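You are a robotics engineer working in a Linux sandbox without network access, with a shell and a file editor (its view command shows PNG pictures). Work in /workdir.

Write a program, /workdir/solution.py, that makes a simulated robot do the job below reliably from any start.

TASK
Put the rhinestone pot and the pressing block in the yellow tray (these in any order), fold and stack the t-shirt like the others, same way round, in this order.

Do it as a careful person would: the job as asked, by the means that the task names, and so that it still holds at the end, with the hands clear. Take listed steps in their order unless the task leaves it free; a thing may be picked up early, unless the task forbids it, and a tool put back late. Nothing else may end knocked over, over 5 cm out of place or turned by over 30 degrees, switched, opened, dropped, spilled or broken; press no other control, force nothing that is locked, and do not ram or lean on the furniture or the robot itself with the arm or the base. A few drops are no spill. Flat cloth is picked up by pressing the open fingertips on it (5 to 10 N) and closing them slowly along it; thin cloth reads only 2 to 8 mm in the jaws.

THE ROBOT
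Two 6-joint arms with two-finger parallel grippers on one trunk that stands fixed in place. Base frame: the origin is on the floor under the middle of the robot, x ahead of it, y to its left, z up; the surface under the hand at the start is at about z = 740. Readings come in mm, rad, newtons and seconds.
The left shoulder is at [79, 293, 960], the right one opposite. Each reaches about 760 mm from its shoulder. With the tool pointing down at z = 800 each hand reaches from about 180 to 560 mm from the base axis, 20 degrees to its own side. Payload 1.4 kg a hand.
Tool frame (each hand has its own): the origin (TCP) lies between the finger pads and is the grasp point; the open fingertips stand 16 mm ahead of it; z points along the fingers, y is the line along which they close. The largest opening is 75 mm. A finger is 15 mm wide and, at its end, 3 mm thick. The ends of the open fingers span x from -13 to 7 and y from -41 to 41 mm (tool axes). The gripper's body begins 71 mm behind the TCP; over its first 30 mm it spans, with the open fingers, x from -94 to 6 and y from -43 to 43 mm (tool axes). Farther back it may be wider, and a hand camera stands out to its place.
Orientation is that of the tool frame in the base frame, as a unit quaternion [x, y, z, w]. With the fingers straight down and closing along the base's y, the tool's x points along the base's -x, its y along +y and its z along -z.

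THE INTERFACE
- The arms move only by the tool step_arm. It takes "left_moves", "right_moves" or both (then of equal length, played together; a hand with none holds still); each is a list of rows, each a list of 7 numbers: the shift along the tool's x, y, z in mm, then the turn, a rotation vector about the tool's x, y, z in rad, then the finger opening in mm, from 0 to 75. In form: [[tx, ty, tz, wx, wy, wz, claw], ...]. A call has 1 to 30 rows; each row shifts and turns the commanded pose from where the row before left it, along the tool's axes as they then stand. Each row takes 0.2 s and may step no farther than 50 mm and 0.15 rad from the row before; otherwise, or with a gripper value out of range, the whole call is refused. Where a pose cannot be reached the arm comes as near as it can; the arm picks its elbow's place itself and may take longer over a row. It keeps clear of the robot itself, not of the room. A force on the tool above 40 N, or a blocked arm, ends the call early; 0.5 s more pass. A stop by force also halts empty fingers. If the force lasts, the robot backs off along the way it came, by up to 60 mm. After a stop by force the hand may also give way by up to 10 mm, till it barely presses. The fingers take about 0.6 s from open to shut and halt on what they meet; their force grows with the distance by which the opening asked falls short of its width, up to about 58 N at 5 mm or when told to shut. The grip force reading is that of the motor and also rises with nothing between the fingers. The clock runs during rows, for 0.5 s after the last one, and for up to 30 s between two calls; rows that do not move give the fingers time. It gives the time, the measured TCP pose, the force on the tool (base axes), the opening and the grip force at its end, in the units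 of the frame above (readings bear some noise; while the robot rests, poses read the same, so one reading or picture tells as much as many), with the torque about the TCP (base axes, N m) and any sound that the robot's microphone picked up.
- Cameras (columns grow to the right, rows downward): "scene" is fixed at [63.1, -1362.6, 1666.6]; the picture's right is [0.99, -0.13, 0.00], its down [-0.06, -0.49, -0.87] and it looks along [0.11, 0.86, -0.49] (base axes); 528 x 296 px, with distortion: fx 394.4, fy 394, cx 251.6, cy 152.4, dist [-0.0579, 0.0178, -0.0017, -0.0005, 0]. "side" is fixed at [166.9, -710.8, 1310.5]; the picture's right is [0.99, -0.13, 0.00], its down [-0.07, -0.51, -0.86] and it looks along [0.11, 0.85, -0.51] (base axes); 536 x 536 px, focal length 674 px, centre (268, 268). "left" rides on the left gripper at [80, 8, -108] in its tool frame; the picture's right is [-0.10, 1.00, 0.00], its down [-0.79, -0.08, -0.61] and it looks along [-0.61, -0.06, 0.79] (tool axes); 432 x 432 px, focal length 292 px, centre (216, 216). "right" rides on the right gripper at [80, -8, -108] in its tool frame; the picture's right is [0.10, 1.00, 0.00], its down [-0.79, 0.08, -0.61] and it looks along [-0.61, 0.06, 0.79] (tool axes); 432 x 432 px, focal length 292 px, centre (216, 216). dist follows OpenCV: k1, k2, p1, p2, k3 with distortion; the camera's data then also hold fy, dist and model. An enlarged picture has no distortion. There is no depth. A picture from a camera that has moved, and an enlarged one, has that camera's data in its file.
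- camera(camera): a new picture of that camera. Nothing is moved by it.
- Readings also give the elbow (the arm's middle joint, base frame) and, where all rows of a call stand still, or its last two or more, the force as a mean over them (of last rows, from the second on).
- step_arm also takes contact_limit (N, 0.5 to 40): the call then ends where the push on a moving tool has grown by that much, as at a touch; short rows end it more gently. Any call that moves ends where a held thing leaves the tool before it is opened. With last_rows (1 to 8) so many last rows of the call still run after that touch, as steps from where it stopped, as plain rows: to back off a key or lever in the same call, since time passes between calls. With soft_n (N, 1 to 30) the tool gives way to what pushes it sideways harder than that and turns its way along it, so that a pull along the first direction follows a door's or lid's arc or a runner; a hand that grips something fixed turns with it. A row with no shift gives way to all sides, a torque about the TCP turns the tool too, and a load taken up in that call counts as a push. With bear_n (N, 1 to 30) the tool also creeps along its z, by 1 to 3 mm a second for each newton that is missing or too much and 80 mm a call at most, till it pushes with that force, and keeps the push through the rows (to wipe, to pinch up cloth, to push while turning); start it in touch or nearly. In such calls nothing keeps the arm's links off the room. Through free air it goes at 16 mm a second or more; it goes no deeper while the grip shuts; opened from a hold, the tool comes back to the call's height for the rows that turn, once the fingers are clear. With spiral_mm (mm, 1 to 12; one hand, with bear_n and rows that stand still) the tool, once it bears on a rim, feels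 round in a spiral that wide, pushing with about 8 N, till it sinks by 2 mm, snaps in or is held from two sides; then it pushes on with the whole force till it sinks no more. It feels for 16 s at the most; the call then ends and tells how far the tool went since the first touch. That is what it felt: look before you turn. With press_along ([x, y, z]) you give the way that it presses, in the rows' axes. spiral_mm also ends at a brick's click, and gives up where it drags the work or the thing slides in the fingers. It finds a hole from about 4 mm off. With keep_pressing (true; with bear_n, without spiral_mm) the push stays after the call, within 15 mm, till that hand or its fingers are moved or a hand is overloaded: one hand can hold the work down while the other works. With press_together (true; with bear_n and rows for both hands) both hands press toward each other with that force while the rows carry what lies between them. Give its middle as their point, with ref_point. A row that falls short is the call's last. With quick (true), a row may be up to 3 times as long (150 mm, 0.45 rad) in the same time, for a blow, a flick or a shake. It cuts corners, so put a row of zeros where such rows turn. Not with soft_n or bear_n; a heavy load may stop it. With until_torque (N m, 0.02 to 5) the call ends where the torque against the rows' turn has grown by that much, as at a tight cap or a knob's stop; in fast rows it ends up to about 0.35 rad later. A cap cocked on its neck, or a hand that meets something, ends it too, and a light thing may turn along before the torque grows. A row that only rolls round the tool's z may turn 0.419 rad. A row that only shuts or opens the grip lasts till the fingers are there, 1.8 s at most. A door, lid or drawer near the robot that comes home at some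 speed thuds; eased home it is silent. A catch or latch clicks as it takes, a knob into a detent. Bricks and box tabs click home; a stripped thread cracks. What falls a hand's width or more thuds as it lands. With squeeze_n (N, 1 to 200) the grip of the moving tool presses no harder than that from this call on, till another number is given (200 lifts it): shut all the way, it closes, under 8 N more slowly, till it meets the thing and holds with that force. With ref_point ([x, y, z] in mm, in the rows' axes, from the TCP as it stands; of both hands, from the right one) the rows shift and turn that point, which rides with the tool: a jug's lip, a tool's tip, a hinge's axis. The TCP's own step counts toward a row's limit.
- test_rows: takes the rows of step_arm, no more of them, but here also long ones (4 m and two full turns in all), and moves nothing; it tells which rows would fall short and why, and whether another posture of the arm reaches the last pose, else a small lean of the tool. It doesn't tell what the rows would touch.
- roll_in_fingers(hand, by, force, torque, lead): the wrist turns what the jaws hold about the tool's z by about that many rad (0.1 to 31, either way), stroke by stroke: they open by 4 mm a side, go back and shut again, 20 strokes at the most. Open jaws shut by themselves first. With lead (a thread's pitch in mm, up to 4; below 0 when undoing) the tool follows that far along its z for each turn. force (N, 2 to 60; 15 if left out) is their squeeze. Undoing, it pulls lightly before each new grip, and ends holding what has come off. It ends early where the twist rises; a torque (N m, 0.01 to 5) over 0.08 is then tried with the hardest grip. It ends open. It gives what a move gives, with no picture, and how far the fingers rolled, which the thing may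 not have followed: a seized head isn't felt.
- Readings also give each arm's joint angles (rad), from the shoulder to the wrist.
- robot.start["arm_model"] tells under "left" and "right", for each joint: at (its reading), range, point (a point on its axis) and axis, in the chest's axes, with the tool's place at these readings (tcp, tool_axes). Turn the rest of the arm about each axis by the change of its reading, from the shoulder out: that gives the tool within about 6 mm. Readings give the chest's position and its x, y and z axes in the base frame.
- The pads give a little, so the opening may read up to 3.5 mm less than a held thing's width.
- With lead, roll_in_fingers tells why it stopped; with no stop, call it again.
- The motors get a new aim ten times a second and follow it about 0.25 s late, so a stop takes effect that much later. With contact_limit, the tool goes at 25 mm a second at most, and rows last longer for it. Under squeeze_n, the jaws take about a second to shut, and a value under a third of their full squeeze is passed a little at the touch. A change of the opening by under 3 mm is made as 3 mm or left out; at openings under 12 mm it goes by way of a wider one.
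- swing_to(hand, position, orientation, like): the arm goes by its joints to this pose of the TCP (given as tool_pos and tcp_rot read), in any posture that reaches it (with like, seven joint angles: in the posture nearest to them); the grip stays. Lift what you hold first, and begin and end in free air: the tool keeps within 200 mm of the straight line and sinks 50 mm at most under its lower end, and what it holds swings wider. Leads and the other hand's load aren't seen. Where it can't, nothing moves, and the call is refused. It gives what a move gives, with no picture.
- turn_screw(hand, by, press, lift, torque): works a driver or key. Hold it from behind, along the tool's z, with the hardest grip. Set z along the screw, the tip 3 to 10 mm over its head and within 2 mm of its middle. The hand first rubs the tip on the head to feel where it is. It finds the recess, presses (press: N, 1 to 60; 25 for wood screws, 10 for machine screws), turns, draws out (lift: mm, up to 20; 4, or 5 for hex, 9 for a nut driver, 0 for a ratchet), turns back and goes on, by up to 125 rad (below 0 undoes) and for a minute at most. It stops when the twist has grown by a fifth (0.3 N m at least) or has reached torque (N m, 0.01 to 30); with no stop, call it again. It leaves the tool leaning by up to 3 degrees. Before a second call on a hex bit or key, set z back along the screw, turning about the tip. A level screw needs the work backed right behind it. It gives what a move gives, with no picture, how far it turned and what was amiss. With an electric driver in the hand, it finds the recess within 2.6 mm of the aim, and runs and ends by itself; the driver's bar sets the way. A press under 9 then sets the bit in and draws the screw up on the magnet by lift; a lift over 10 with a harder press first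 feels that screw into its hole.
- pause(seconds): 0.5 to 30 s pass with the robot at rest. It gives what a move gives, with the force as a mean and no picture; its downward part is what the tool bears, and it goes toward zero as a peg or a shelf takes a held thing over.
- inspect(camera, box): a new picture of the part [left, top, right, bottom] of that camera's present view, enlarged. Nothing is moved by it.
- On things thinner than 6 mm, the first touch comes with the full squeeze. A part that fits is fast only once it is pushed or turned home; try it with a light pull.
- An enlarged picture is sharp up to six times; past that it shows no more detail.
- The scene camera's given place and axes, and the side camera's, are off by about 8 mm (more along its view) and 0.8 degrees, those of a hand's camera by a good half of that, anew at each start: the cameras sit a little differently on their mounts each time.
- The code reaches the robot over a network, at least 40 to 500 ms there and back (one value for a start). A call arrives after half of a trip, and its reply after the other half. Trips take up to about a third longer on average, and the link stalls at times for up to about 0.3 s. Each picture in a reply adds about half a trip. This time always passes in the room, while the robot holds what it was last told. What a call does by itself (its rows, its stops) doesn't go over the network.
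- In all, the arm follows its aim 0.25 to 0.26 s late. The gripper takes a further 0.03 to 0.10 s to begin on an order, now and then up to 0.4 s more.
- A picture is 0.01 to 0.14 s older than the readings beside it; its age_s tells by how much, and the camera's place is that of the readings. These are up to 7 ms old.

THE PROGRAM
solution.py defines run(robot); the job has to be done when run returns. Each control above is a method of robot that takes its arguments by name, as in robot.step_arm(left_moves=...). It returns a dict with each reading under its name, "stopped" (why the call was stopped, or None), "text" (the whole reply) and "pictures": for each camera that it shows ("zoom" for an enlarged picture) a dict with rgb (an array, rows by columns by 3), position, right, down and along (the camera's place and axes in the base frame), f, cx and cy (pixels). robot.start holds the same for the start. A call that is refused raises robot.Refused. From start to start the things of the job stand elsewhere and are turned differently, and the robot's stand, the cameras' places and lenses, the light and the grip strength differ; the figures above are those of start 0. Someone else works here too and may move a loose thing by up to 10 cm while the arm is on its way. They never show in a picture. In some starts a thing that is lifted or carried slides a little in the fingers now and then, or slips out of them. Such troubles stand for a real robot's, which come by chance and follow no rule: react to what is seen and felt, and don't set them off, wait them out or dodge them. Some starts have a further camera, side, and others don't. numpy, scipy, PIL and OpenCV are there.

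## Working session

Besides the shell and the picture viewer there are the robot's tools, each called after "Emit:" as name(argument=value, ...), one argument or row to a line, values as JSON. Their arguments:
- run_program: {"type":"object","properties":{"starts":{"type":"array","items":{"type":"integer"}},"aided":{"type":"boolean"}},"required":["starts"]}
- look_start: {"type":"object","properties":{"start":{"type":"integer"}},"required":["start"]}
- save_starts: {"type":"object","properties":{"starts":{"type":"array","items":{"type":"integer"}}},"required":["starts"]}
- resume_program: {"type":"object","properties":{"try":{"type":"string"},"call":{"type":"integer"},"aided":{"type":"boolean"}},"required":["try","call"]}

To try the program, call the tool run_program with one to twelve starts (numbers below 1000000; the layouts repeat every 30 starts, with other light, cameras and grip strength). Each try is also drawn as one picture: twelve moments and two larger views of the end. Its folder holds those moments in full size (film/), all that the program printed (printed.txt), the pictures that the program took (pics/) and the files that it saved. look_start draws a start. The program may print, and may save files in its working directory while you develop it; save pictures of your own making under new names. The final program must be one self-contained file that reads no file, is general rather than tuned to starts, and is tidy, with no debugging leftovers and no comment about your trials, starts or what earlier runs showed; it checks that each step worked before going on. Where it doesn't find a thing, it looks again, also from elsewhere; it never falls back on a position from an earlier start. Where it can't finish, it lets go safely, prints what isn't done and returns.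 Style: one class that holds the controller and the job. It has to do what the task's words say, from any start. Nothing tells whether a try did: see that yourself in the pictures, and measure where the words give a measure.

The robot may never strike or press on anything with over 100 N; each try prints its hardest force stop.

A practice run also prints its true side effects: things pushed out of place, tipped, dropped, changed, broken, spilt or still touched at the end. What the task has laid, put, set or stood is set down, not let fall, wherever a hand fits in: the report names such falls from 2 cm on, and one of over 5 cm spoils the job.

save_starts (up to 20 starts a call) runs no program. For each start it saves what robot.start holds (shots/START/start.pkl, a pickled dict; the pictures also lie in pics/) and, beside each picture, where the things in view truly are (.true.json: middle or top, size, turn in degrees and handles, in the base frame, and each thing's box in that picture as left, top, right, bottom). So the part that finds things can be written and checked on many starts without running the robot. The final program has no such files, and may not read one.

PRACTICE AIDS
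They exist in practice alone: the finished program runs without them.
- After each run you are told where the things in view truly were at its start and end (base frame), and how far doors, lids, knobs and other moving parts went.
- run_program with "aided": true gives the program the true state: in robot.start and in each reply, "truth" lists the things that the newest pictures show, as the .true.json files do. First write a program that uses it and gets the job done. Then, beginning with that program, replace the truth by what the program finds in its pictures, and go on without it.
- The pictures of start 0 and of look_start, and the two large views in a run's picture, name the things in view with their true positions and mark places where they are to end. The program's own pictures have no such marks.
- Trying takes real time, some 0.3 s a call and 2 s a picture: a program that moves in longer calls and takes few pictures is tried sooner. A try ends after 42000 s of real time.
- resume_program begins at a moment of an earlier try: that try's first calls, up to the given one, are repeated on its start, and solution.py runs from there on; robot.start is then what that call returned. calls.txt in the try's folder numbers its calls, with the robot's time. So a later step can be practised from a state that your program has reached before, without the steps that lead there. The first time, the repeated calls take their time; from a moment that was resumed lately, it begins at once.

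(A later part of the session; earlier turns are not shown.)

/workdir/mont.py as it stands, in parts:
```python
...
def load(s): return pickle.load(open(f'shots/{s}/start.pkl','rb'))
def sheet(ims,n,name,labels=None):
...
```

```bash
cd /workdir && ls && wc -l core.py dev.py t.py && cat core.py
```

```text
cal.pkl
cal.py
cal2.py
core.py
dev.py
kin.py
kp.py
m0.png
m15.png
mont.py
pics
runs
sh.py
shots
solution.py
start0
t.py
tips.py
v.png
vis.py
  395 core.py
   43 dev.py
   20 t.py
  458 total
import cv2
import numpy as np
from numpy import radians as rad
from scipy.optimize import least_squares
from scipy.spatial import cKDTree
from scipy.spatial.transform import Rotation

HANDS = ("left", "right")
SIDE = {"left": 1, "right": -1}
OTHER = {"left": "right", "right": "left"}
JOINTS = [0, 1, 3, 4, 5, 6]
UP = np.array([0.0, 0.0, 1.0])
TABLE = 740.0
TIP = 16.0
LAG = np.array([0.004, 0.014, 0.014, 0.010, 0.012, 0.011])
STIFFNESS = np.array([80.0, 80.0, 80.0, 10.0, 10.0, 10.0])
FINGERTIPS = np.array([[4.5, -39.3, 16.0], [4.5, 39.3, 16.0]])
HALF_SHIRT = np.array([(0, 167), (262, 167), (247, 206), (337, 262), (347, 257), (382, 198),
                       (409, 142), (440, 66), (452, 54), (441, 35), (436, 15)], float)
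SHIRT = np.vstack([HALF_SHIRT, HALF_SHIRT[::-1] * [1, -1]])


def rot(vector):
    return cv2.Rodrigues(np.asarray(vector, float))[0]


def rotvec(matrix):
    return Rotation.from_matrix(matrix).as_rotvec()


def norm(vector):
    return float(np.linalg.norm(vector))


def heading(angle):
    return np.array([np.cos(angle), np.sin(angle), 0.0])


def wrap(angle, period=2 * np.pi):
    return (angle + period / 2) % period - period / 2


def tool(yaw=0.0, tilt=0.0, roll=0.0):
    """Fingers down and rolled, then leant by tilt so that they point toward the bearing yaw."""
    return rot(yaw * UP) @ rot([0, -tilt, 0]) @ rot(roll * UP) @ np.diag([-1.0, 1.0, -1.0])


def placed(points, pose):
    """Plane points given in the frame pose = (x, y, angle), in the base frame."""
    return np.asarray(points, float) @ rot(pose[2] * UP)[:2, :2].T + pose[:2]


def local(points, pose):
    return (np.asarray(points, float)[..., :2] - pose[:2]) @ rot(pose[2] * UP)[:2, :2]


def outline_points(polygon):
    """Points a millimetre apart along a clockwise polygon, with their outward normals."""
    points, normals = [], []
    for a, b in zip(polygon, np.roll(polygon, -1, 0)):
        n = int(norm(b - a)) + 1
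        points.append(a + (b - a) * ((np.arange(n) + 0.5) / n)[:, None])
        normals.append(np.tile([a[1] - b[1], b[0] - a[0]], (n, 1)) / norm(b - a))
    return np.vstack(points), np.vstack(normals)


def project(view, points):
    q = (points - view["position"]) @ view["axes"]
    depth = np.where(q[..., 2:] > 1, q[..., 2:], np.nan)
    return view["centre"] + view["f"] * q[..., :2] / depth


def ground(view, pixels, z):
    rays = np.c_[(pixels - view["centre"]) / view["f"], np.ones(len(pixels))] @ view["axes"].T
    return view["position"] + rays * ((z - view["position"][2]) / np.minimum(rays[:, 2], -1e-3))[:, None]


def tealness(rgb):
    return (rgb[..., 1] - rgb[..., 0]) / (rgb[..., 1] + rgb[..., 0] + 12)


class Core:
    def __init__(self, robot):
        self.robot = robot
        self.now = robot.start
        self.model, self.error, self.aim, self.goal, self.joints, self.drag, self.width = ({} for _ in range(7))
        self.hidden = {}
        for hand in HANDS:
            self.load_model(hand, robot.start["arm_model"][hand])
            self.error[hand] = np.zeros(12)
            self.width[hand] = min(75.0, self.now[hand + "_width"])
            self.resync(hand)

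    # ---- kinematics

    def load_model(self, hand, model):
        chest = np.array(self.now["chest position"])
        axes = np.array(model["axis"])[JOINTS]
        limits = np.array(model["range"])[JOINTS] + [0.03, -0.03]
        limits[2, 0] = 0.4
        self.model[hand] = dict(
            at=np.array(model["at"])[JOINTS], limits=limits, points=np.array(model["point"])[JOINTS] + chest,
            axes=axes / np.linalg.norm(axes, axis=1)[:, None], tcp=np.array(model["tcp"]) + chest,
            tool=Rotation.from_matrix(np.array(model["tool_axes"]).T).as_matrix())

    def forward(self, hand, q):
        """TCP, tool axes, joint places and joint axes at the angles q."""
        m = self.model[hand]
        turn, shift, points, axes = np.eye(3), np.zeros(3), [], []
        for point, axis, angle in zip(m["points"], m["axes"], q - m["at"]):
            points.append(turn @ point + shift)
            axes.append(turn @ axis)
            turn = turn @ rot(axis * angle)
            shift = points[-1] - turn @ point
        return turn @ m["tcp"] + shift, turn @ m["tool"], np.array(points), np.array(axes)

    def solve(self, hand, p, axes, seed=None):
        """Joint readings that truly put the tool at this pose, and by how much they miss it."""
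        m, offset = self.model[hand], self.error[hand][:6]
        q = (self.joints[hand] if seed is None else seed).copy()
        for _ in range(40):
            here, turned, points, spins = self.forward(hand, q + offset)
            miss = np.r_[p - here, 200 * rotvec(axes @ turned.T)]
            jac = np.vstack([np.cross(spins, here - points).T, 200 * spins.T])
            step = np.linalg.solve(jac.T @ jac + 50 * np.eye(6), jac.T @ miss)
            new = np.clip(q + step * 0.4 / max(0.4, np.abs(step).max()), *m["limits"].T)
            if norm(miss) < 0.2 or norm(new - q) < 2e-4:
                break
            q = new
        return q, norm(miss)

    def reaches(self, hand, p, axes):
        return self.solve(hand, p, axes, self.model[hand]["at"])[1] < 1

    def read_joints(self, hand):
        return np.array(self.now[hand + "_joint angles"])[JOINTS]

    def pose(self, hand):
        return self.forward(hand, self.read_joints(hand) + self.error[hand][:6])[:2]

    def force(self, hand):
        return np.array(self.now.get(hand + "_mean force", self.now[hand + "_ft_force"]))

    def resync(self, hand):
        self.joints[hand] = self.read_joints(hand)
        self.aim[hand] = self.forward(hand, self.joints[hand])[:2]
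        self.goal[hand] = self.pose(hand)
        self.drag[hand] = np.zeros(6)

    # ---- moving

    def send(self, tracks, **options):
        """Play (joints, opening, push) samples, with joint friction and give fed forward."""
        poses = {}
        for hand, track in tracks.items():
            poses[hand] = [(*self.aim[hand], self.width[hand])]
            for q, width, push in track:
                self.drag[hand] = np.clip(self.drag[hand] + (q - self.joints[hand]) / 0.006, -1, 1)
                self.joints[hand] = q
                p, axes, points, spins = self.forward(hand, q)
                torque = np.cross(spins, p + TIP * axes[:, 2] - points) @ (-push * UP) / 1000
                aim = q + LAG * self.drag[hand] + torque / STIFFNESS
                limits = self.model[hand]["limits"] + [-0.025, 0.025]
                poses[hand].append((*self.forward(hand, np.clip(aim, *limits.T))[:2], width))
            self.aim[hand], self.width[hand] = poses[hand][-1][:2], poses[hand][-1][2]
            self.goal[hand] = self.forward(hand, self.joints[hand] + self.error[hand][:6])[:2]
        rows = {hand: [] for hand in tracks}
        for i in range(len(next(iter(tracks.values())))):
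            legs = {hand: (path[i], path[i + 1]) for hand, path in poses.items()}
            parts = 1 + int(max(max(norm(b[0] - a[0]) / 49, norm(rotvec(a[1].T @ b[1])) / 0.147)
                                for a, b in legs.values()))
            for hand, (a, b) in legs.items():
                turn = rotvec(a[1].T @ b[1]) / parts
                for k in range(parts):
                    shift = (a[1] @ rot(turn * k)).T @ (b[0] - a[0]) / parts
                    rows[hand].append([float(x) for x in (*shift, *turn, np.clip(b[2], 0, 75))])
        for first in range(0, len(next(iter(rows.values()))), 30):
            self.now = self.robot.step_arm(**{hand + "_moves": rows[hand][first:first + 30] for hand in rows}, **options)
            if self.now["stopped"] or "short" in self.now["text"]:
                for hand in rows:
                    self.resync(hand)
                return False
        return True

    def follow(self, paths, **options):
        """Run along (place, axes, opening, push) samples, one per row."""
        tracks = {}
        for hand, path in paths.items():
            q, tracks[hand] = self.joints[hand], []
            for p, axes, width, push in path:
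                q, miss = self.solve(hand, p, axes, q)
                if miss > 3: self.say('   MISS', hand, np.round(p), round(miss), q.round(2))
                tracks[hand].append((q, width, push))
        return self.send(tracks, **options)

    def line(self, targets, step=30.0, rows=1, rest=0, push=(0.0, 0.0), **options):
        """Straight lines to (place, axes, opening); None keeps a part as it is."""
        ends = {}
        for hand, target in targets.items():
            start = (*self.goal[hand], self.width[hand])
            end = [a if b is None else b for a, b in zip(start, target)]
            ends[hand] = start, end
            rows = max(rows, int(norm(end[0] - start[0]) / step) + 1, int(norm(rotvec(start[1].T @ end[1])) / 0.11) + 1)
        shares = np.r_[np.arange(1, rows + 1) / rows, np.ones(rest)]
        return self.follow({
            hand: [(a[0] + (b[0] - a[0]) * t, a[1] @ rot(rotvec(a[1].T @ b[1]) * t), a[2] + (b[2] - a[2]) * t,
                    push[0] + (push[1] - push[0]) * t) for t in shares] for hand, (a, b) in ends.items()}, **options)

    def travel(self, targets, rest=2, **options):
        """Move through free air by the joints."""
        ends, rows = {}, 1
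        for hand, (p, axes, width) in targets.items():
            q, miss = self.solve(hand, np.array(p, float), axes, self.model[hand]["at"])
            if miss > 3: self.say('   MISS goal', hand, np.round(p), round(miss), q.round(2))
            ends[hand] = q, self.width[hand] if width is None else width
            rows = max(rows, int(np.abs(q - self.joints[hand]).max() / 0.12) + 1, int(norm(p - self.goal[hand][0]) / 42) + 1)
        shares = np.r_[np.arange(1, rows + 1) / rows, np.ones(rest)]
        return self.send({hand: [(self.joints[hand] + (q - self.joints[hand]) * t, width, 0.0) for t in shares]
                          for hand, (q, width) in ends.items()}, **options)

    # ---- seeing

    def look(self, hand):
        return self.view(hand, self.robot.camera(camera=hand)["pictures"][hand])

    def view(self, hand, picture):
        """A hand camera's picture with the camera's place in the tool frame, as it is read."""
        p = np.array(self.now[hand + "_tool_pos"])
        axes = Rotation.from_quat(self.now[hand + "_tcp_rot"]).as_matrix()
        view = dict(hand=hand, q=self.read_joints(hand), f=picture["f"],
                    rgb=cv2.GaussianBlur(picture["rgb"].astype(np.float32), (0, 0), 0.8),
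                    centre=np.array([picture["cx"], picture["cy"]]) - 0.5,
                    mount=axes.T @ (picture["position"] - p),
                    mount_axes=axes.T @ np.array([picture[k] for k in ("right", "down", "along")]).T)
        return self.locate(view, self.error[hand])

    def mounted(self, view, error):
        return dict(view, position=view["mount"] + view["mount_axes"] @ error[6:9],
                    axes=view["mount_axes"] @ rot(error[9:]))

    def locate(self, view, error):
        p, axes = self.forward(view["hand"], view["q"] + error[:6])[:2]
        view = self.mounted(view, error)
        return dict(view, position=p + axes @ view["position"], axes=axes @ view["axes"])

    def find_fingers(self, views):
        """The pixels that the open gripper hides in every view, and its two fingertips."""
        score = np.max([np.maximum(v["rgb"].max(-1) / (0.62 * np.percentile(v["rgb"][..., 1], 90)),
                                   tealness(v["rgb"]) / 0.1) for v in views], 0)
        mask = cv2.morphologyEx((score < 1).astype(np.uint8), cv2.MORPH_OPEN, np.ones((2, 2)))
        mask[:150] = 0
        labels = cv2.connectedComponents(mask)[1]
        tips = []
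        for left, right in ((90, 216), (216, 340)):
            count = np.bincount(labels[260:300, left:right].ravel())
            count[0] = 0
            ys, xs = np.nonzero(labels[:300, left:right] == count.argmax())
            tips.append((xs[ys < ys.min() + 4].mean() + left, ys.min()))
        return cv2.dilate(mask, np.ones((7, 7))) > 0, np.array(tips)

    def cloth_edges(self, view):
        """Pixels where cloth ends against the table, and pixels just outside them."""
        rgb = view["rgb"]
        mask = cv2.morphologyEx((tealness(rgb) > 0.09).astype(np.uint8), cv2.MORPH_OPEN, np.ones((3, 3)))
        found = [np.zeros((0, 4))]
        for contour in cv2.findContours(mask, cv2.RETR_EXTERNAL, cv2.CHAIN_APPROX_NONE)[0]:
            if len(contour) > 60:
                c = contour[:, 0].astype(float)
                along = np.roll(c, -3, 0) - np.roll(c, 3, 0)
                out = along[:, ::-1] * [-1, 1] / (np.linalg.norm(along, axis=1)[:, None] + 1e-9)
                probe = np.round(c + 5 * out).astype(int)
                inside = (probe >= 0).all(1) & (probe < mask.shape[::-1]).all(1)
                c, out, (x, y) = c[inside], out[inside], probe[inside].T
                free = ~self.hidden[view["hand"]][y, x] & (rgb[y, x, 0] > 0.7 * np.median(rgb[..., 1][mask > 0]))
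                found.append(np.c_[c + 0.6 * out, c + 2 * out][free])
        return np.split(np.vstack(found), 2, axis=1)

    def cloth_map(self, views, z, cell):
        """Top view of the table: +1 where the views show cloth, -1 where they don't, 0 where unseen."""
        xs, ys = np.arange(100, 900, cell), np.arange(-800, 600, cell)
        grid = np.stack([*np.meshgrid(xs, ys, indexing="ij"), np.full((len(xs), len(ys)), z)], -1)
        total, count = 0, 0
        for view in views:
            vote = np.where(tealness(view["rgb"]) > 0.1, 1, -1) * ~self.hidden[view["hand"]]
            pixels = np.nan_to_num(project(view, grid), nan=-9).astype(np.float32)
            vote = cv2.remap(vote.astype(np.float32), pixels, None, cv2.INTER_NEAREST)
            total, count = total + vote, count + np.abs(vote)
        return (total / np.maximum(count, 1)).astype(np.float32), np.array([xs[0], ys[0]])

    def match(self, views, polygon, angles, z=TABLE + 3, near=None, radius=1e4, cell=5.0):
        """The pose at which the polygon best covers the cloth seen, and how well (1 at best)."""
        seen, corner = self.cloth_map(views, z, cell)
        middle = (polygon.min(0) + polygon.max(0)) / 2
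        half = int(np.linalg.norm(polygon - middle, axis=1).max() / cell) + 8
        best = (-np.inf, None)
        for angle in angles:
            shape = np.zeros((2 * half + 1,) * 2, np.uint8)
            corners = placed(polygon - middle, np.array([0, 0, angle])) / cell + half
            cv2.fillPoly(shape, [np.round(corners[:, ::-1] * 16).astype(np.int32)], 1, shift=4)
            kernel = 2.0 * shape - cv2.dilate(shape, np.ones((9, 9)))
            score = cv2.filter2D(seen, -1, kernel.astype(np.float32), borderType=cv2.BORDER_CONSTANT)
            score /= np.abs(kernel).sum()
            places = np.stack(np.indices(score.shape), -1) * cell + corner
            if near is not None:
                score[np.linalg.norm(places - near, axis=-1) > radius] = -1
            at = np.unravel_index(score.argmax(), score.shape)
            if score[at] > best[0]:
                best = score[at], np.r_[placed(-middle, np.r_[places[at], angle]), angle]
        return best[1], float(best[0])

    def calibrate(self, views, tips, shirt):
        """Fit joint offsets, camera mounts and the shirt's pose to its outline in all views."""
        points, normals = outline_points(SHIRT)
        tree = cKDTree(np.c_[points, 30 * normals])
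        edges = [[e[::max(1, len(e) // 90)] for e in self.cloth_edges(v)] for v in views]
        spread = np.r_[rad([0.7, 0.8, 1.2, 2.5, 2.0, 3.0]), 3, 3, 8, rad([0.5, 0.5, 0.5])]
        spread = np.r_[spread, spread, 60, 60, 0.15]

        def unpack(x):
            x = x * spread
            errors = dict(left=x[:12], right=x[12:24])
            return errors, shirt + x[24:], [self.locate(v, errors[v["hand"]]) for v in views]

        def pair(x, gate):
            _, pose, located = unpack(x)
            pairs = []
            for view, (edge, outside) in zip(located, edges):
                a, b = (local(ground(view, e, TABLE + 3), pose) for e in (edge, outside))
                distance, index = tree.query(np.c_[a, 30 * (b - a) / np.linalg.norm(b - a, axis=1)[:, None]])
                pairs.append((edge[distance < gate], index[distance < gate]))
            return pairs

        def misfit(x, pairs):
            errors, pose, located = unpack(x)
            gaps = []
            for view, (edge, index) in zip(located, pairs):
                seen = ground(view, edge, TABLE + 3)
                gap = ((local(seen, pose) - points[index]) * normals[index]).sum(1)
                gaps.append(gap * view["f"] / np.linalg.norm(seen - view["position"], axis=1))
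            return np.concatenate(gaps), errors

        def residual(x, pairs, scale):
            gaps, errors = misfit(x, pairs)
            parts = [x, np.sign(gaps) * np.sqrt(np.log1p((gaps / scale) ** 2)) * 0.6]
            for hand in tips:
                view = self.mounted(next(v for v in views if v["hand"] == hand), errors[hand])
                parts.append((project(view, FINGERTIPS) - tips[hand]).ravel() / 1.2)
            return np.concatenate(parts)

        x = np.zeros(27)
        for gate, scale in ((70, 15), (50, 10), (35, 6), (25, 3), (18, 2), (15, 1.5)):
            pairs = pair(x, gate)
            x = least_squares(residual, x, args=(pairs, scale), max_nfev=5).x
        self.error, pose, _ = unpack(x)
        for hand in HANDS:
            self.goal[hand] = self.forward(hand, self.joints[hand] + self.error[hand][:6])[:2]
        return pose, float(np.median(np.abs(misfit(x, pairs)[0])))

    def viewpoint(self, hand, target, yaw, height=1130.0):
        """A pose from which the hand's camera has the table point target ahead of the fingers."""
        for z in np.arange(height, 940, -20.0):
            for tilt in rad([0, 8, 16, 24]):
                axes = tool(yaw, tilt)
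                sight = axes @ [-0.36, 0, 0.93]
                p = np.r_[target, TABLE] + sight * (z - TABLE) / sight[2] - axes @ [80, 0, -108]
                if p[0] > 215 and self.reaches(hand, p, axes):
                    return p, axes, 75.0
        return None

    def parked(self, hand):
        return np.array([260.0, 400.0 * SIDE[hand] - 50, 960.0]), tool(), 75.0

    def survey(self):
        views = [self.view(hand, self.robot.start["pictures"][hand]) for hand in HANDS]
        self.travel({"left": ([300, 200, 1000], tool(rad(-25)), 75), "right": ([300, -300, 1000], tool(rad(15)), 75)})
        views += [self.look(hand) for hand in HANDS]
        for hand in HANDS:
            self.hidden[hand] = self.find_fingers([v for v in views if v["hand"] == hand])[0]
        shirt, score = self.match(views, SHIRT, rad(np.arange(-30, 31, 5)))
        self.say('coarse', shirt.round(2), score)
        for hand in HANDS:
            s = SIDE[hand]
            self.travel({OTHER[hand]: self.parked(OTHER[hand])}, rest=0)
            for spot, yaw, height in (((250, 170), 15, 1130), ((150, 120), -75, 1050), ((330, 60), -35, 1100), ((290, 190), -20, 980)):
                pose = self.viewpoint(hand, placed(np.array(spot) * [1, s], shirt), rad(yaw * s), height)
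                if pose is not None:
                    self.travel({hand: pose})
                    views.append(self.look(hand))
                else: self.say('no view', hand, spot)
        tips = {}
        for hand in HANDS:
            self.hidden[hand], tips[hand] = self.find_fingers([v for v in views if v["hand"] == hand])
        self.shirt, fit = self.calibrate(views, tips, shirt)
        self.say('shirt', self.shirt.round(3), 'fit', round(fit, 2))
        self.views = [self.locate(v, self.error[v["hand"]]) for v in views]
```

```bash
cd /workdir && cat dev.py t.py sh.py mont.py vis.py && ls runs | head -80
```

```text
import time,pickle,os,re
class DevMixin:
    def __init__(s,robot):
        s.t0=time.time(); s.f=open('log.txt','w'); s.n=0; s.truth=robot.start.get('truth',[]); s.calls=0
        super().__init__(robot)
    def say(s,*a): print(*a,file=s.f,flush=True)
    def send(s,tracks,**k):
        import inspect
        names=[f.function for f in inspect.stack()[1:6] if f.function not in('follow','line','travel','send','run','<module>')]
        goal={h:s.forward(h,t[-1][0]+s.error[h][:6])[:2] for h,t in tracks.items()}
        ok=super().send(tracks,**k)
        extra=[l for l in s.now['text'].split('\n') if not l.startswith(('left_','right_','chest','clock','left joints','right joints'))]
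        if extra: s.say('   TEXT',extra)
        for h in tracks:
            p,R=s.pose(h)
            s.say(f"[{time.time()-s.t0:.0f}s c{s.now['clock']}] {names[0] if names else ''} {h[0]} p{p.round(0)} err{(p-goal[h][0]).round(0)} rot{np.degrees(rotvec(R@goal[h][1].T)).round(0)} F{s.force(h).round(1)} w{s.now[h+'_width']} g{s.now[h+'_finger_force']} {s.now['stopped'] or ''}".replace('. ',' ').replace('.]',']'))
        return ok
    def look(s,hand):
        r=s.robot.camera(camera=hand); s.truth=r.get('truth',s.truth); s.n+=1
        v=s.view(hand,r['pictures'][hand])
        pickle.dump(dict(v,rgb=r['pictures'][hand]['rgb'],truth=s.truth,now={k:x for k,x in s.now.items() if k not in('pictures','text','arm_model')}),open(f'v{s.n:02d}_{hand}.pkl','wb'))
        s.dump()
        return v
    def dump(s):
        pickle.dump({k:v for k,v in s.__dict__.items() if k in ('model','error','hidden','shirt','pile')},open('state.pkl','wb'))
    def thing(s,name):
        for x in s.truth:
            if x['name']==name and 'centre' in x: return x
    def shot(s,tag,cam=None,at=None,r=330):
        for c in ([cam] if cam else ['side']):
            pic=s.robot.start['pictures'].get(c) or s.robot.start['pictures']['scene']
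            P=np.r_[at if at is not None else placed([230,0],s.shirt),780]
            q=(P-pic['position'])@np.array([pic['right'],pic['down'],pic['along']]).T
            u=np.array([pic['cx'],pic['cy']])+pic['f']*q[:2]/q[2]; k=pic['f']*r/q[2]; H,W=pic['rgb'].shape[:2]
            box=[int(max(0,u[0]-k)),int(max(0,u[1]-k)),int(min(W,u[0]+k)),int(min(H,u[1]+k))]
            try: rep=s.robot.inspect(camera=c,box=box)
            except Exception as e: s.say('shot',e); return
            s.truth=rep.get('truth',s.truth); s.n+=1
            cv2.imwrite(f's{s.n:02d}_{tag}.png',rep['pictures']['zoom']['rgb'][...,::-1])
            t=s.thing('teal t-shirt')
            if t: s.say('  TRUTH',tag,t['centre'],[[int(v) for v in c] for c in t['own_corners']],t.get('neck'),'top',t['top_z'],'open',t['lies_open'])
class X(DevMixin,Core): pass
def run(robot):
    d=X(robot); d.say(os.getcwd())
    d.survey(); d.dump()
    c=np.array(d.thing('teal t-shirt')['centre']); x0=c[0]-231; cy=c[1]
    d.say('true',x0,cy, 'diff',(d.shirt-[x0,cy,0]).round(3))
    for h in HANDS: d.say(h,np.degrees(d.error[h][:6]).round(1),d.error[h][6:9].round(1),np.degrees(d.error[h][9:]).round(1))
    d.travel({'left':d.parked('left')})
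    data=[]
    for p,R in (([x0+50,cy-215,0],tool(0,0)),([x0+200,cy-215,0],tool(0,rad(25))),([x0+50,cy-215,0],tool(rad(80),0))):
        p=np.array(p,float)-TIP*R[:,2]; 
        d.travel({'right':(p+[0,0,TABLE+90],R,20)})
        d.line({'right':(p+[0,0,TABLE+10],R,20)},step=20,rest=1)
        for f0,f1 in ((0,3),(3,6),(6,10),(10,14)):
            d.line({'right':(p+[0,0,TABLE],R,20)},rows=3,rest=3,push=(f0,f1))
            q=d.read_joints('right'); qa=Core.solve(d,'right',*d.aim['right'])[0]+d.error['right'][:6]
            P,_,pts,sp=d.forward('right',q)
            t=np.cross(sp,P-pts)@d.force('right')/1000+sp@np.array(d.now['right_moment'])
            d.say('    tipz',(d.pose('right')[0]+TIP*d.pose('right')[1][:,2]).round(1),'dq',((qa-q)*1000).round(0),'tau',t.round(2))
        d.line({'right':(p+[0,0,TABLE+90],R,20)},step=20)
import sys,glob,cv2,os
from mont import sheet
# usage: sh.py run ncols scale patterns...
run=glob.glob(f'runs/{int(sys.argv[1]):03d}_*'+(sys.argv[2] if sys.argv[2].startswith('start') else ''))[0]
a=[x for x in sys.argv[2:] if not x.startswith('start')]
n=int(a[0]); sc=float(a[1])
fs=[]
for p in a[2:]: fs+=sorted(glob.glob(f'{run}/pics/{p}.png') or glob.glob(f'{run}/{p}.png'))
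ims=[cv2.resize(cv2.imread(f)[...,::-1],None,fx=sc,fy=sc,interpolation=cv2.INTER_AREA if sc<1 else cv2.INTER_CUBIC) for f in fs]
sheet(ims,n,'v.png',[os.path.basename(f)[:-4] for f in fs]); print(len(fs))
import pickle,cv2,numpy as np,sys
def load(s): return pickle.load(open(f'shots/{s}/start.pkl','rb'))
def sheet(ims,n,name,labels=None):
    h=max(i.shape[0] for i in ims); w=max(i.shape[1] for i in ims)
    R=(len(ims)+n-1)//n
    out=np.zeros((R*h,n*w,3),np.uint8)
    for k,i in enumerate(ims):
        i=np.ascontiguousarray(i).copy()
        if labels is not None: cv2.putText(i,str(labels[k]),(4,18),0,0.6,(255,255,0),2)
        out[k//n*h:k//n*h+i.shape[0],k%n*w:k%n*w+i.shape[1]]=i
    cv2.imwrite(name,out[...,::-1])
import numpy as np,cv2,json,glob,pickle
def loadpic(f):
    c=json.load(open(f[:-4]+'.json')); c={k:(np.array(v,float) if isinstance(v,list) else v) for k,v in c.items()}
    c['rgb']=cv2.imread(f)[...,::-1].copy(); return c
def proj(c,P):
    Q=(P-c['position'])@np.array([c['right'],c['down'],c['along']]).T
    z=np.where(Q[...,2]>1,Q[...,2],np.nan); x=Q[...,0]/z;y=Q[...,1]/z
    if 'dist' in c:
        k1,k2,p1,p2,k3=c['dist'];r=x*x+y*y;g=1+r*(k1+r*(k2+r*k3))
        x,y=x*g+2*p1*x*y+p2*(r+2*x*x),y*g+p1*(r+2*y*y)+2*p2*x*y
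    return np.stack([c['cx']+c['f']*x,c['cy']+c.get('fy',c['f'])*y],-1)
def topdown(c,z=744,x=(150,850),y=(-750,500),s=1.):
    X,Y=np.meshgrid(np.arange(x[1],x[0],-s),np.arange(y[1],y[0],-s),indexing='ij')
    uv=np.nan_to_num(proj(c,np.stack([X,Y,X*0+z],-1)),nan=-9).astype(np.float32)-.5
    return cv2.remap(c['rgb'],uv[...,0],uv[...,1],cv2.INTER_LINEAR)
003_start14
004_start14
005_start0
005_start1
005_start10
005_start11
005_start2
005_start3
005_start4
005_start5
005_start6
005_start7
005_start8
005_start9
006_start10
006_start16
006_start2
006_start3
007_start10
007_start2
007_start3
007_start7
```

View /workdir/start0/pics/000_side.png

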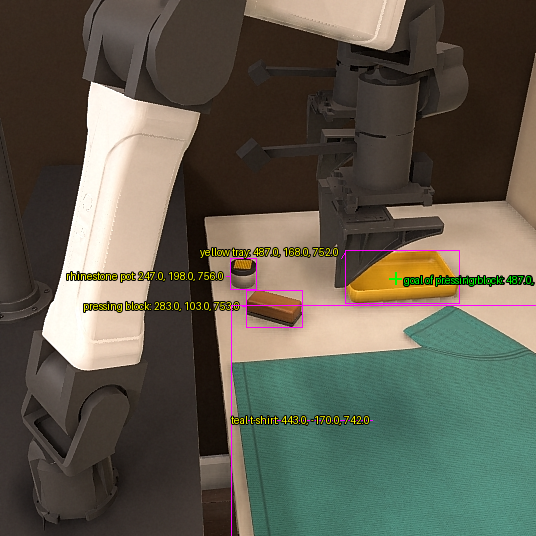

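```bash
cd /workdir && for s in 2 3 7 10; do echo == $s; grep -E "true|shirt|tipz|^left|^right|MISS|no view|TEXT" runs/007_start$s/log.txt | cut -c1-170 | awk 'NR<8 || NR%4==0'; done; cat shots/0/pics/*scene.true.json 2>/dev/null | head -c 2500; ls shots/0 shots/0/* | head -30
```

```text
== 2
shirt [ 3.01429e+02 -1.22012e+02  3.00000e-03] fit 0.68
true 312.0 -120.0 diff [-1.0571e+01 -2.0120e+00  3.0000e-03]
left [ 1.   0.7 -1.5  4.   1.9 -3.1] [-5.5 -3.2 11.1] [-0.1  0.1  0.5]
right [ 0.1  0.4 -0.7  3.   0.2 -3. ] [ 1.5  0.1 -0.4] [-0.7  0.1  0.1]
    tipz [ 359.9 -334.2  740.5] dq [ -4.  25.  20. -29.  10.   8.] tau [ 0.12 -1.91 -1.03  0.13  0.02 -0.01]
    tipz [ 360.  -334.2  739.8] dq [ -4.  34.  26. -37.  10.   8.] tau [ 0.24 -2.77 -1.39  0.23  0.01 -0.05]
    tipz [ 359.1 -334.7  739.5] dq [ -2.  48.  31. -49.   9.   8.] tau [ 0.21 -3.73 -1.92  0.35  0.06 -0.02]
    tipz [ 359.7 -333.5  739.1] dq [ -6.  62.  38. -59.   8.   8.] tau [ 0.35 -5.14 -2.92  0.24  0.06 -0.05]
    tipz [ 506.2 -333.6  739.9] dq [ 1. 95. 62. 74. -8.  2.] tau [-0.02 -7.09 -4.16 -1.02  0.09 -0.08]
    tipz [ 355.1 -333.8  739.2] dq [  0.  64.  37. -26. -45.  -4.] tau [ 0.1  -4.51 -2.33  0.07  0.63  0.03]
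== 3
shirt [ 2.10458e+02 -1.55460e+01  3.80000e-02] fit 0.68
true 212.0 -20.0 diff [-1.542  4.454  0.038]
left [-1.4  0.4 -0.8  2.9  1.5 -1.3] [ 3.1  1.4 -1.7] [-0.3  0.3  0.3]
right [ 2.8 -0.2 -0.4 -1.9  2.  -0.5] [-2.2  0.8 -7.5] [-0.6 -0.2 -0.1]
    tipz [ 257.9 -235.9  739.7] dq [  2.  23.   9. -29.  -4.   5.] tau [-0.11 -1.16 -0.63  0.25  0.07 -0.02]
    tipz [ 258.  -235.9  739.5] dq [  2.  28.  13. -45.   1.   4.] tau [-0.1  -1.84 -0.72  0.62  0.02 -0.01]
    tipz [ 258.  -236.2  739.3] dq [  2.  35.  19. -68.   6.   4.] tau [-0.08 -2.72 -0.9   1.05 -0.06  0.03]
    tipz [ 257.5 -236.4  739.4] dq [  2.  44.  23. -91.  13.   3.] tau [-0.11 -2.68 -0.84  1.08 -0.05  0.01]
    tipz [ 401.5 -236.4  741.6] dq [ -5.  88.  46.  20.  13. -14.] tau [ 0.13 -6.64 -3.33 -0.38 -0.18  0.12]
    tipz [ 254.5 -233.6  739.7] dq [ -0.  46.  27. -82. -30. -11.] tau [ 0.18 -2.69 -1.34  0.6   0.43  0.08]
== 7
shirt [ 3.11836e+02 -1.71480e+02 -4.00000e-03] fit 0.57
true 312.0 -170.0 diff [-0.164 -1.48  -0.004]
left [ 0.7  0.8 -1.4  1.1  1.9  2.1] [  1.8  -3.7 -11.5] [-0.2  0.1  0.1]
right [-0.1  0.2 -0.9  1.   1.3  1.6] [ 3.2 -0.2 -7.4] [-0.6  0.  -0. ]
    tipz [ 357.8 -384.5  740.8] dq [ -6.  28.  14. -32.   3.   6.] tau [ 0.1  -1.62 -0.77  0.19  0.09 -0.03]
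    tipz [ 357.3 -384.1  740.5] dq [ -7.  39.  17. -43.   1.   6.] tau [ 0.28 -2.69 -1.24  0.36  0.01  0.  ]
    tipz [ 357.1 -384.   740.2] dq [ -7.  53.  24. -59.  -2.   6.] tau [ 0.26 -3.5  -1.66  0.42  0.11  0.02]
    tipz [ 357.5 -384.4  740.1] dq [ -6.  68.  31. -74.  -5.   5.] tau [ 0.37 -4.76 -2.2   0.66  0.12  0.02]
    tipz [ 504.4 -384.8  740.6] dq [  5. 100.  55.  57.  -3.  10.] tau [ 0.11 -8.07 -4.21 -0.69 -0.03 -0.04]
    tipz [ 355.4 -383.6  739.4] dq [ -0.  66.  35. -24. -49.  -8.] tau [ 0.1  -4.95 -2.49  0.1   0.52  0.1 ]
== 10
shirt [ 2.21161e+02 -1.20181e+02  4.00000e-03] fit 0.56
true 212.0 -120.0 diff [ 9.161e+00 -1.810e-01  4.000e-03]
left [ 0.2  1.  -1.9 -0.2  1.6 -1.2] [-3.6 -3.5 -0.4] [-0.3  0.1  0.4]
right [ 0.7 -0.4 -0.2 -1.9  1.7  2.7] [-3.4 -0.8  8.1] [-0.2 -0.2  0. ]
    tipz [ 258.9 -332.8  740. ] dq [-10.  21.  13. -32. -11.   4.] tau [ 0.01 -1.06 -0.62  0.17  0.08 -0.04]
    tipz [ 258.9 -332.8  740. ] dq [-10.  28.  16. -48. -12.   3.] tau [ 0.05 -1.48 -0.84  0.28  0.11 -0.04]
    tipz [ 258.9 -332.8  740. ] dq [-10.  36.  20. -70. -13.   2.] tau [ 0.11 -1.5  -0.85  0.29  0.04 -0.01]
    tipz [ 258.9 -332.8  740. ] dq [-10.  45.  24. -91. -14.   2.] tau [ 0.11 -1.56 -0.85  0.31  0.1  -0.01]
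    tipz [ 398.3 -332.7  742.7] dq [ 1. 93. 50. -3. -5.  3.] tau [-0.23 -5.59 -3.05 -0.43  0.23 -0.02]
    tipz [ 247.4 -330.8  740.3] dq [ -2.  51.  24. -84. -20. -10.] tau [-0.17 -0.94 -0.65  0.04  0.36  0.02]
{"time_s": 0.0, "things": [{"name": "rhinestone pot", "centre": [247.0, 198.0, 756.0], "size": [42.0, 42.0, 33.0], "yaw": -102.0, "tilt": 0, "foot_top_z": [740.0, 773.0], "box": [245, 148, 254, 159]}, {"name": "yellow tray", "top": [487.0, 168.0, 744.0], "size": [96.0, 156.0], "yaw": -90.0}, {"name": "pressing block", "centre": [283.0, 103.0, 753.0], "size": [75.0, 36.0, 26.0], "yaw": 147.0, "tilt": 0, "foot_top_z": [740.0, 766.0], "box": [251, 159, 269, 170]}, {"name": "teal t-shirt", "centre": [443.0, -170.0, 742.0], "corners": [[558.0, 82.0, 743.0], [212.0, -4.0, 742.0], [212.0, -337.0, 742.0], [558.0, -422.0, 743.0]], "top_z": 748.0, "own_corners": [[212.0, -337.0, 742.0], [212.0, -4.0, 742.0], [558.0, 82.0, 743.0], [558.0, -422.0, 743.0]], "lies_open": 1.0, "neck": [646.0, -170.0, 742.0], "box": [247, 164, 369, 244]}, {"name": "yellow tray", "centre": [487.0, 168.0, 752.0], "size": [110.0, 170.0, 24.0], "yaw": -90.0, "tilt": 0, "foot_top_z": [740.0, 764.0], "box": [282, 145, 322, 163]}]}shots/0/start.pkl

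shots/0:
pics
start.pkl

shots/0/pics:
000_left.json
000_left.png
000_left.true.json
000_right.json
000_right.png
000_right.true.json
000_scene.json
000_scene.png
000_scene.true.json
000_side.json
000_side.png
000_side.true.json
```

View /workdir/start0/pics/000_scene.png

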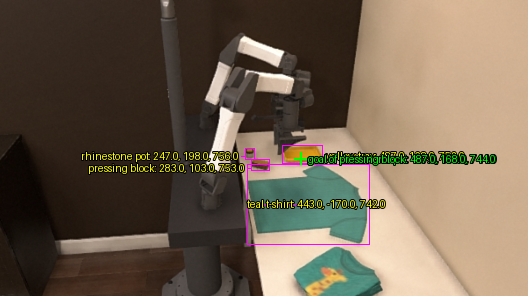

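```bash
cd /workdir && cat > lay.py <<'E'
import json,glob,os,numpy as np
from mont import load
for s in range(30):
    T={}
    for f in glob.glob(f'shots/{s}/pics/*.true.json'):
        for t in json.load(open(f))['things']:
            if 'centre' in t: T[t['name']]=t
    c=T['teal t-shirt']['centre']; x0=c[0]-231; cy=c[1]
    st=load(s); sc=st['pictures']['scene']
    r=lambda n:(int(T[n]['centre'][0]-x0),int(T[n]['centre'][1]-cy),int(T[n]['yaw'])) if n in T else None
    print(s,int(x0),int(cy),'side' if 'side' in st['pictures'] else '    ','tray',r('yellow tray'),'pot',r('rhinestone pot'),'blk',r('pressing block'),'cam',np.round(sc['position']).astype(int),np.round(sc['along'],2),[n for n in T if n not in('teal t-shirt','yellow tray','rhinestone pot','pressing block')])
E
python3 lay.py; python3 - <<'E'
import sys; sys.path.insert(0,'/workdir')
from mont import *
sheet([load(s)['pictures']['scene']['rgb'] for s in range(12)],3,'/workdir/v.png',list(range(12)))
E
```

```text
0 212 -170 side tray (275, 338, -90) pot (35, 368, -102) blk (71, 273, 147) cam [   63 -1363  1667] [ 0.11  0.86 -0.49] []
1 262 -70 side tray (220, 364, 62) pot (37, 362, 113) blk (65, 271, -105) cam [ 646 -729 1705] [-0.24  0.7  -0.68] []
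2 312 -120 side tray (275, 338, -90) pot (145, 429, -174) blk (72, 271, 147) cam [ 718 -792 1609] [-0.25  0.74 -0.62] []
3 212 -20 side tray (275, 338, -90) pot (138, 307, -122) blk (81, 445, -49) cam [ 641 -179 1570] [-0.4   0.35 -0.85] []
4 212 -20 side tray (275, 338, -90) pot (133, 430, 151) blk (99, 256, -24) cam [ 481 -472 1401] [-0.21  0.74 -0.64] []
5 262 -120 side tray (275, 338, -90) pot (72, 359, 15) blk (108, 266, -131) cam [ 645 -544 1410] [-0.33  0.68 -0.65] []
6 312 -70 side tray (275, 338, -90) pot (195, 489, -152) blk (113, 265, -82) cam [ 492 -479 1389] [-0.11  0.77 -0.63] []
7 312 -170 side tray (275, 338, -90) pot (53, 433, 100) blk (105, 342, 12) cam [ 649 -534 1427] [-0.3   0.66 -0.69] []
8 262 -70 side tray (275, 338, -90) pot (58, 346, 80) blk (34, 213, -69) cam [ 441 -921 1543] [-0.1   0.83 -0.55] []
9 262 -120 side tray (275, 338, -90) pot (49, 270, -5) blk (35, 368, -101) cam [ 695 -312 1569] [-0.41  0.44 -0.8 ] []
10 212 -120 side tray (275, 338, -90) pot (47, 372, -107) blk (111, 275, 10) cam [ 626 -358 1559] [-0.36  0.45 -0.82] []
11 312 -70 side tray (210, 387, -93) pot (50, 422, 91) blk (52, 332, -109) cam [ 552 -918 1484] [-0.15  0.85 -0.51] []
12 312 -170 side tray (275, 338, -90) pot (120, 367, 164) blk (86, 263, 53) cam [ 749 -354 1552] [-0.41  0.45 -0.8 ] []
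13 262 -70 side tray (275, 338, -90) pot (76, 428, -160) blk (148, 427, 80) cam [ 620 -538 1317] [-0.33  0.78 -0.54] []
14 262 -120 side tray (275, 338, -90) pot (42, 292, -69) blk (148, 229, -154) cam [ 529 -582 1416] [-0.2   0.73 -0.65] ['folded teal t-shirt']
15 312 -120 side tray (275, 338, -90) pot (90, 407, 21) blk (47, 266, 17) cam [ 390 -623 1354] [-0.04  0.82 -0.58] []
16 312 -70 side tray (275, 338, -90) pot (37, 432, 116) blk (104, 252, -94) cam [ 631 -477 1423] [-0.28  0.71 -0.65] []
17 312 -70 side tray (275, 338, -90) pot (116, 350, -94) blk (52, 267, 127) cam [ 703 -786 1654] [-0.24  0.73 -0.64] []
18 312 -170 side tray (223, 366, -119) pot (36, 418, 24) blk (62, 270, -93) cam [ 615 -653 1318] [-0.26  0.79 -0.55] []
19 212 -70 side tray (275, 338, -90) pot (193, 472, -50) blk (111, 297, -8) cam [ 664 -325 1465] [-0.45  0.51 -0.73] []
20 212 -170 side tray (275, 338, -90) pot (71, 306, 86) blk (45, 216, -79) cam [-146 -498 1394] [ 0.5   0.65 -0.57] []
21 212 -170 side tray (275, 338, -90) pot (67, 230, 24) blk (55, 329, 69) cam [  107 -1259  1821] [ 0.09  0.81 -0.58] []
22 212 -70 side tray (275, 338, -90) pot (106, 412, 67) blk (48, 264, -168) cam [ 629 -778 1618] [-0.26  0.73 -0.63] []
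23 262 -120 side tray (275, 338, -90) pot (115, 381, -121) blk (124, 249, 166) cam [ 626 -556 1366] [-0.32  0.74 -0.6 ] []
24 212 -20 side tray (275, 338, -90) pot (53, 375, -109) blk (90, 259, -78) cam [ 607 -461 1432] [-0.35  0.69 -0.63] []
25 312 -170 side tray (275, 338, -90) pot (136, 325, 12) blk (38, 432, -175) cam [ 630 -555 1418] [-0.27  0.68 -0.68] []
26 262 -20 side tray (275, 338, -90) pot (132, 447, 132) blk (38, 218, -113) cam [ 633 -260 1554] [-0.35  0.49 -0.8 ] []
27 212 -70 side tray (275, 338, -90) pot (108, 376, -45) blk (64, 282, -130) cam [ 622 -391 1513] [-0.37  0.55 -0.75] []
28 262 -170 side tray (275, 338, -90) pot (103, 288, 109) blk (183, 225, -81) cam [ 491 -463 1548] [-0.15  0.56 -0.82] []
29 312 -170 side tray (275, 338, -90) pot (234, 453, -20) blk (63, 304, -12) cam [ 486 -862 1607] [-0.09  0.78 -0.62] []
```

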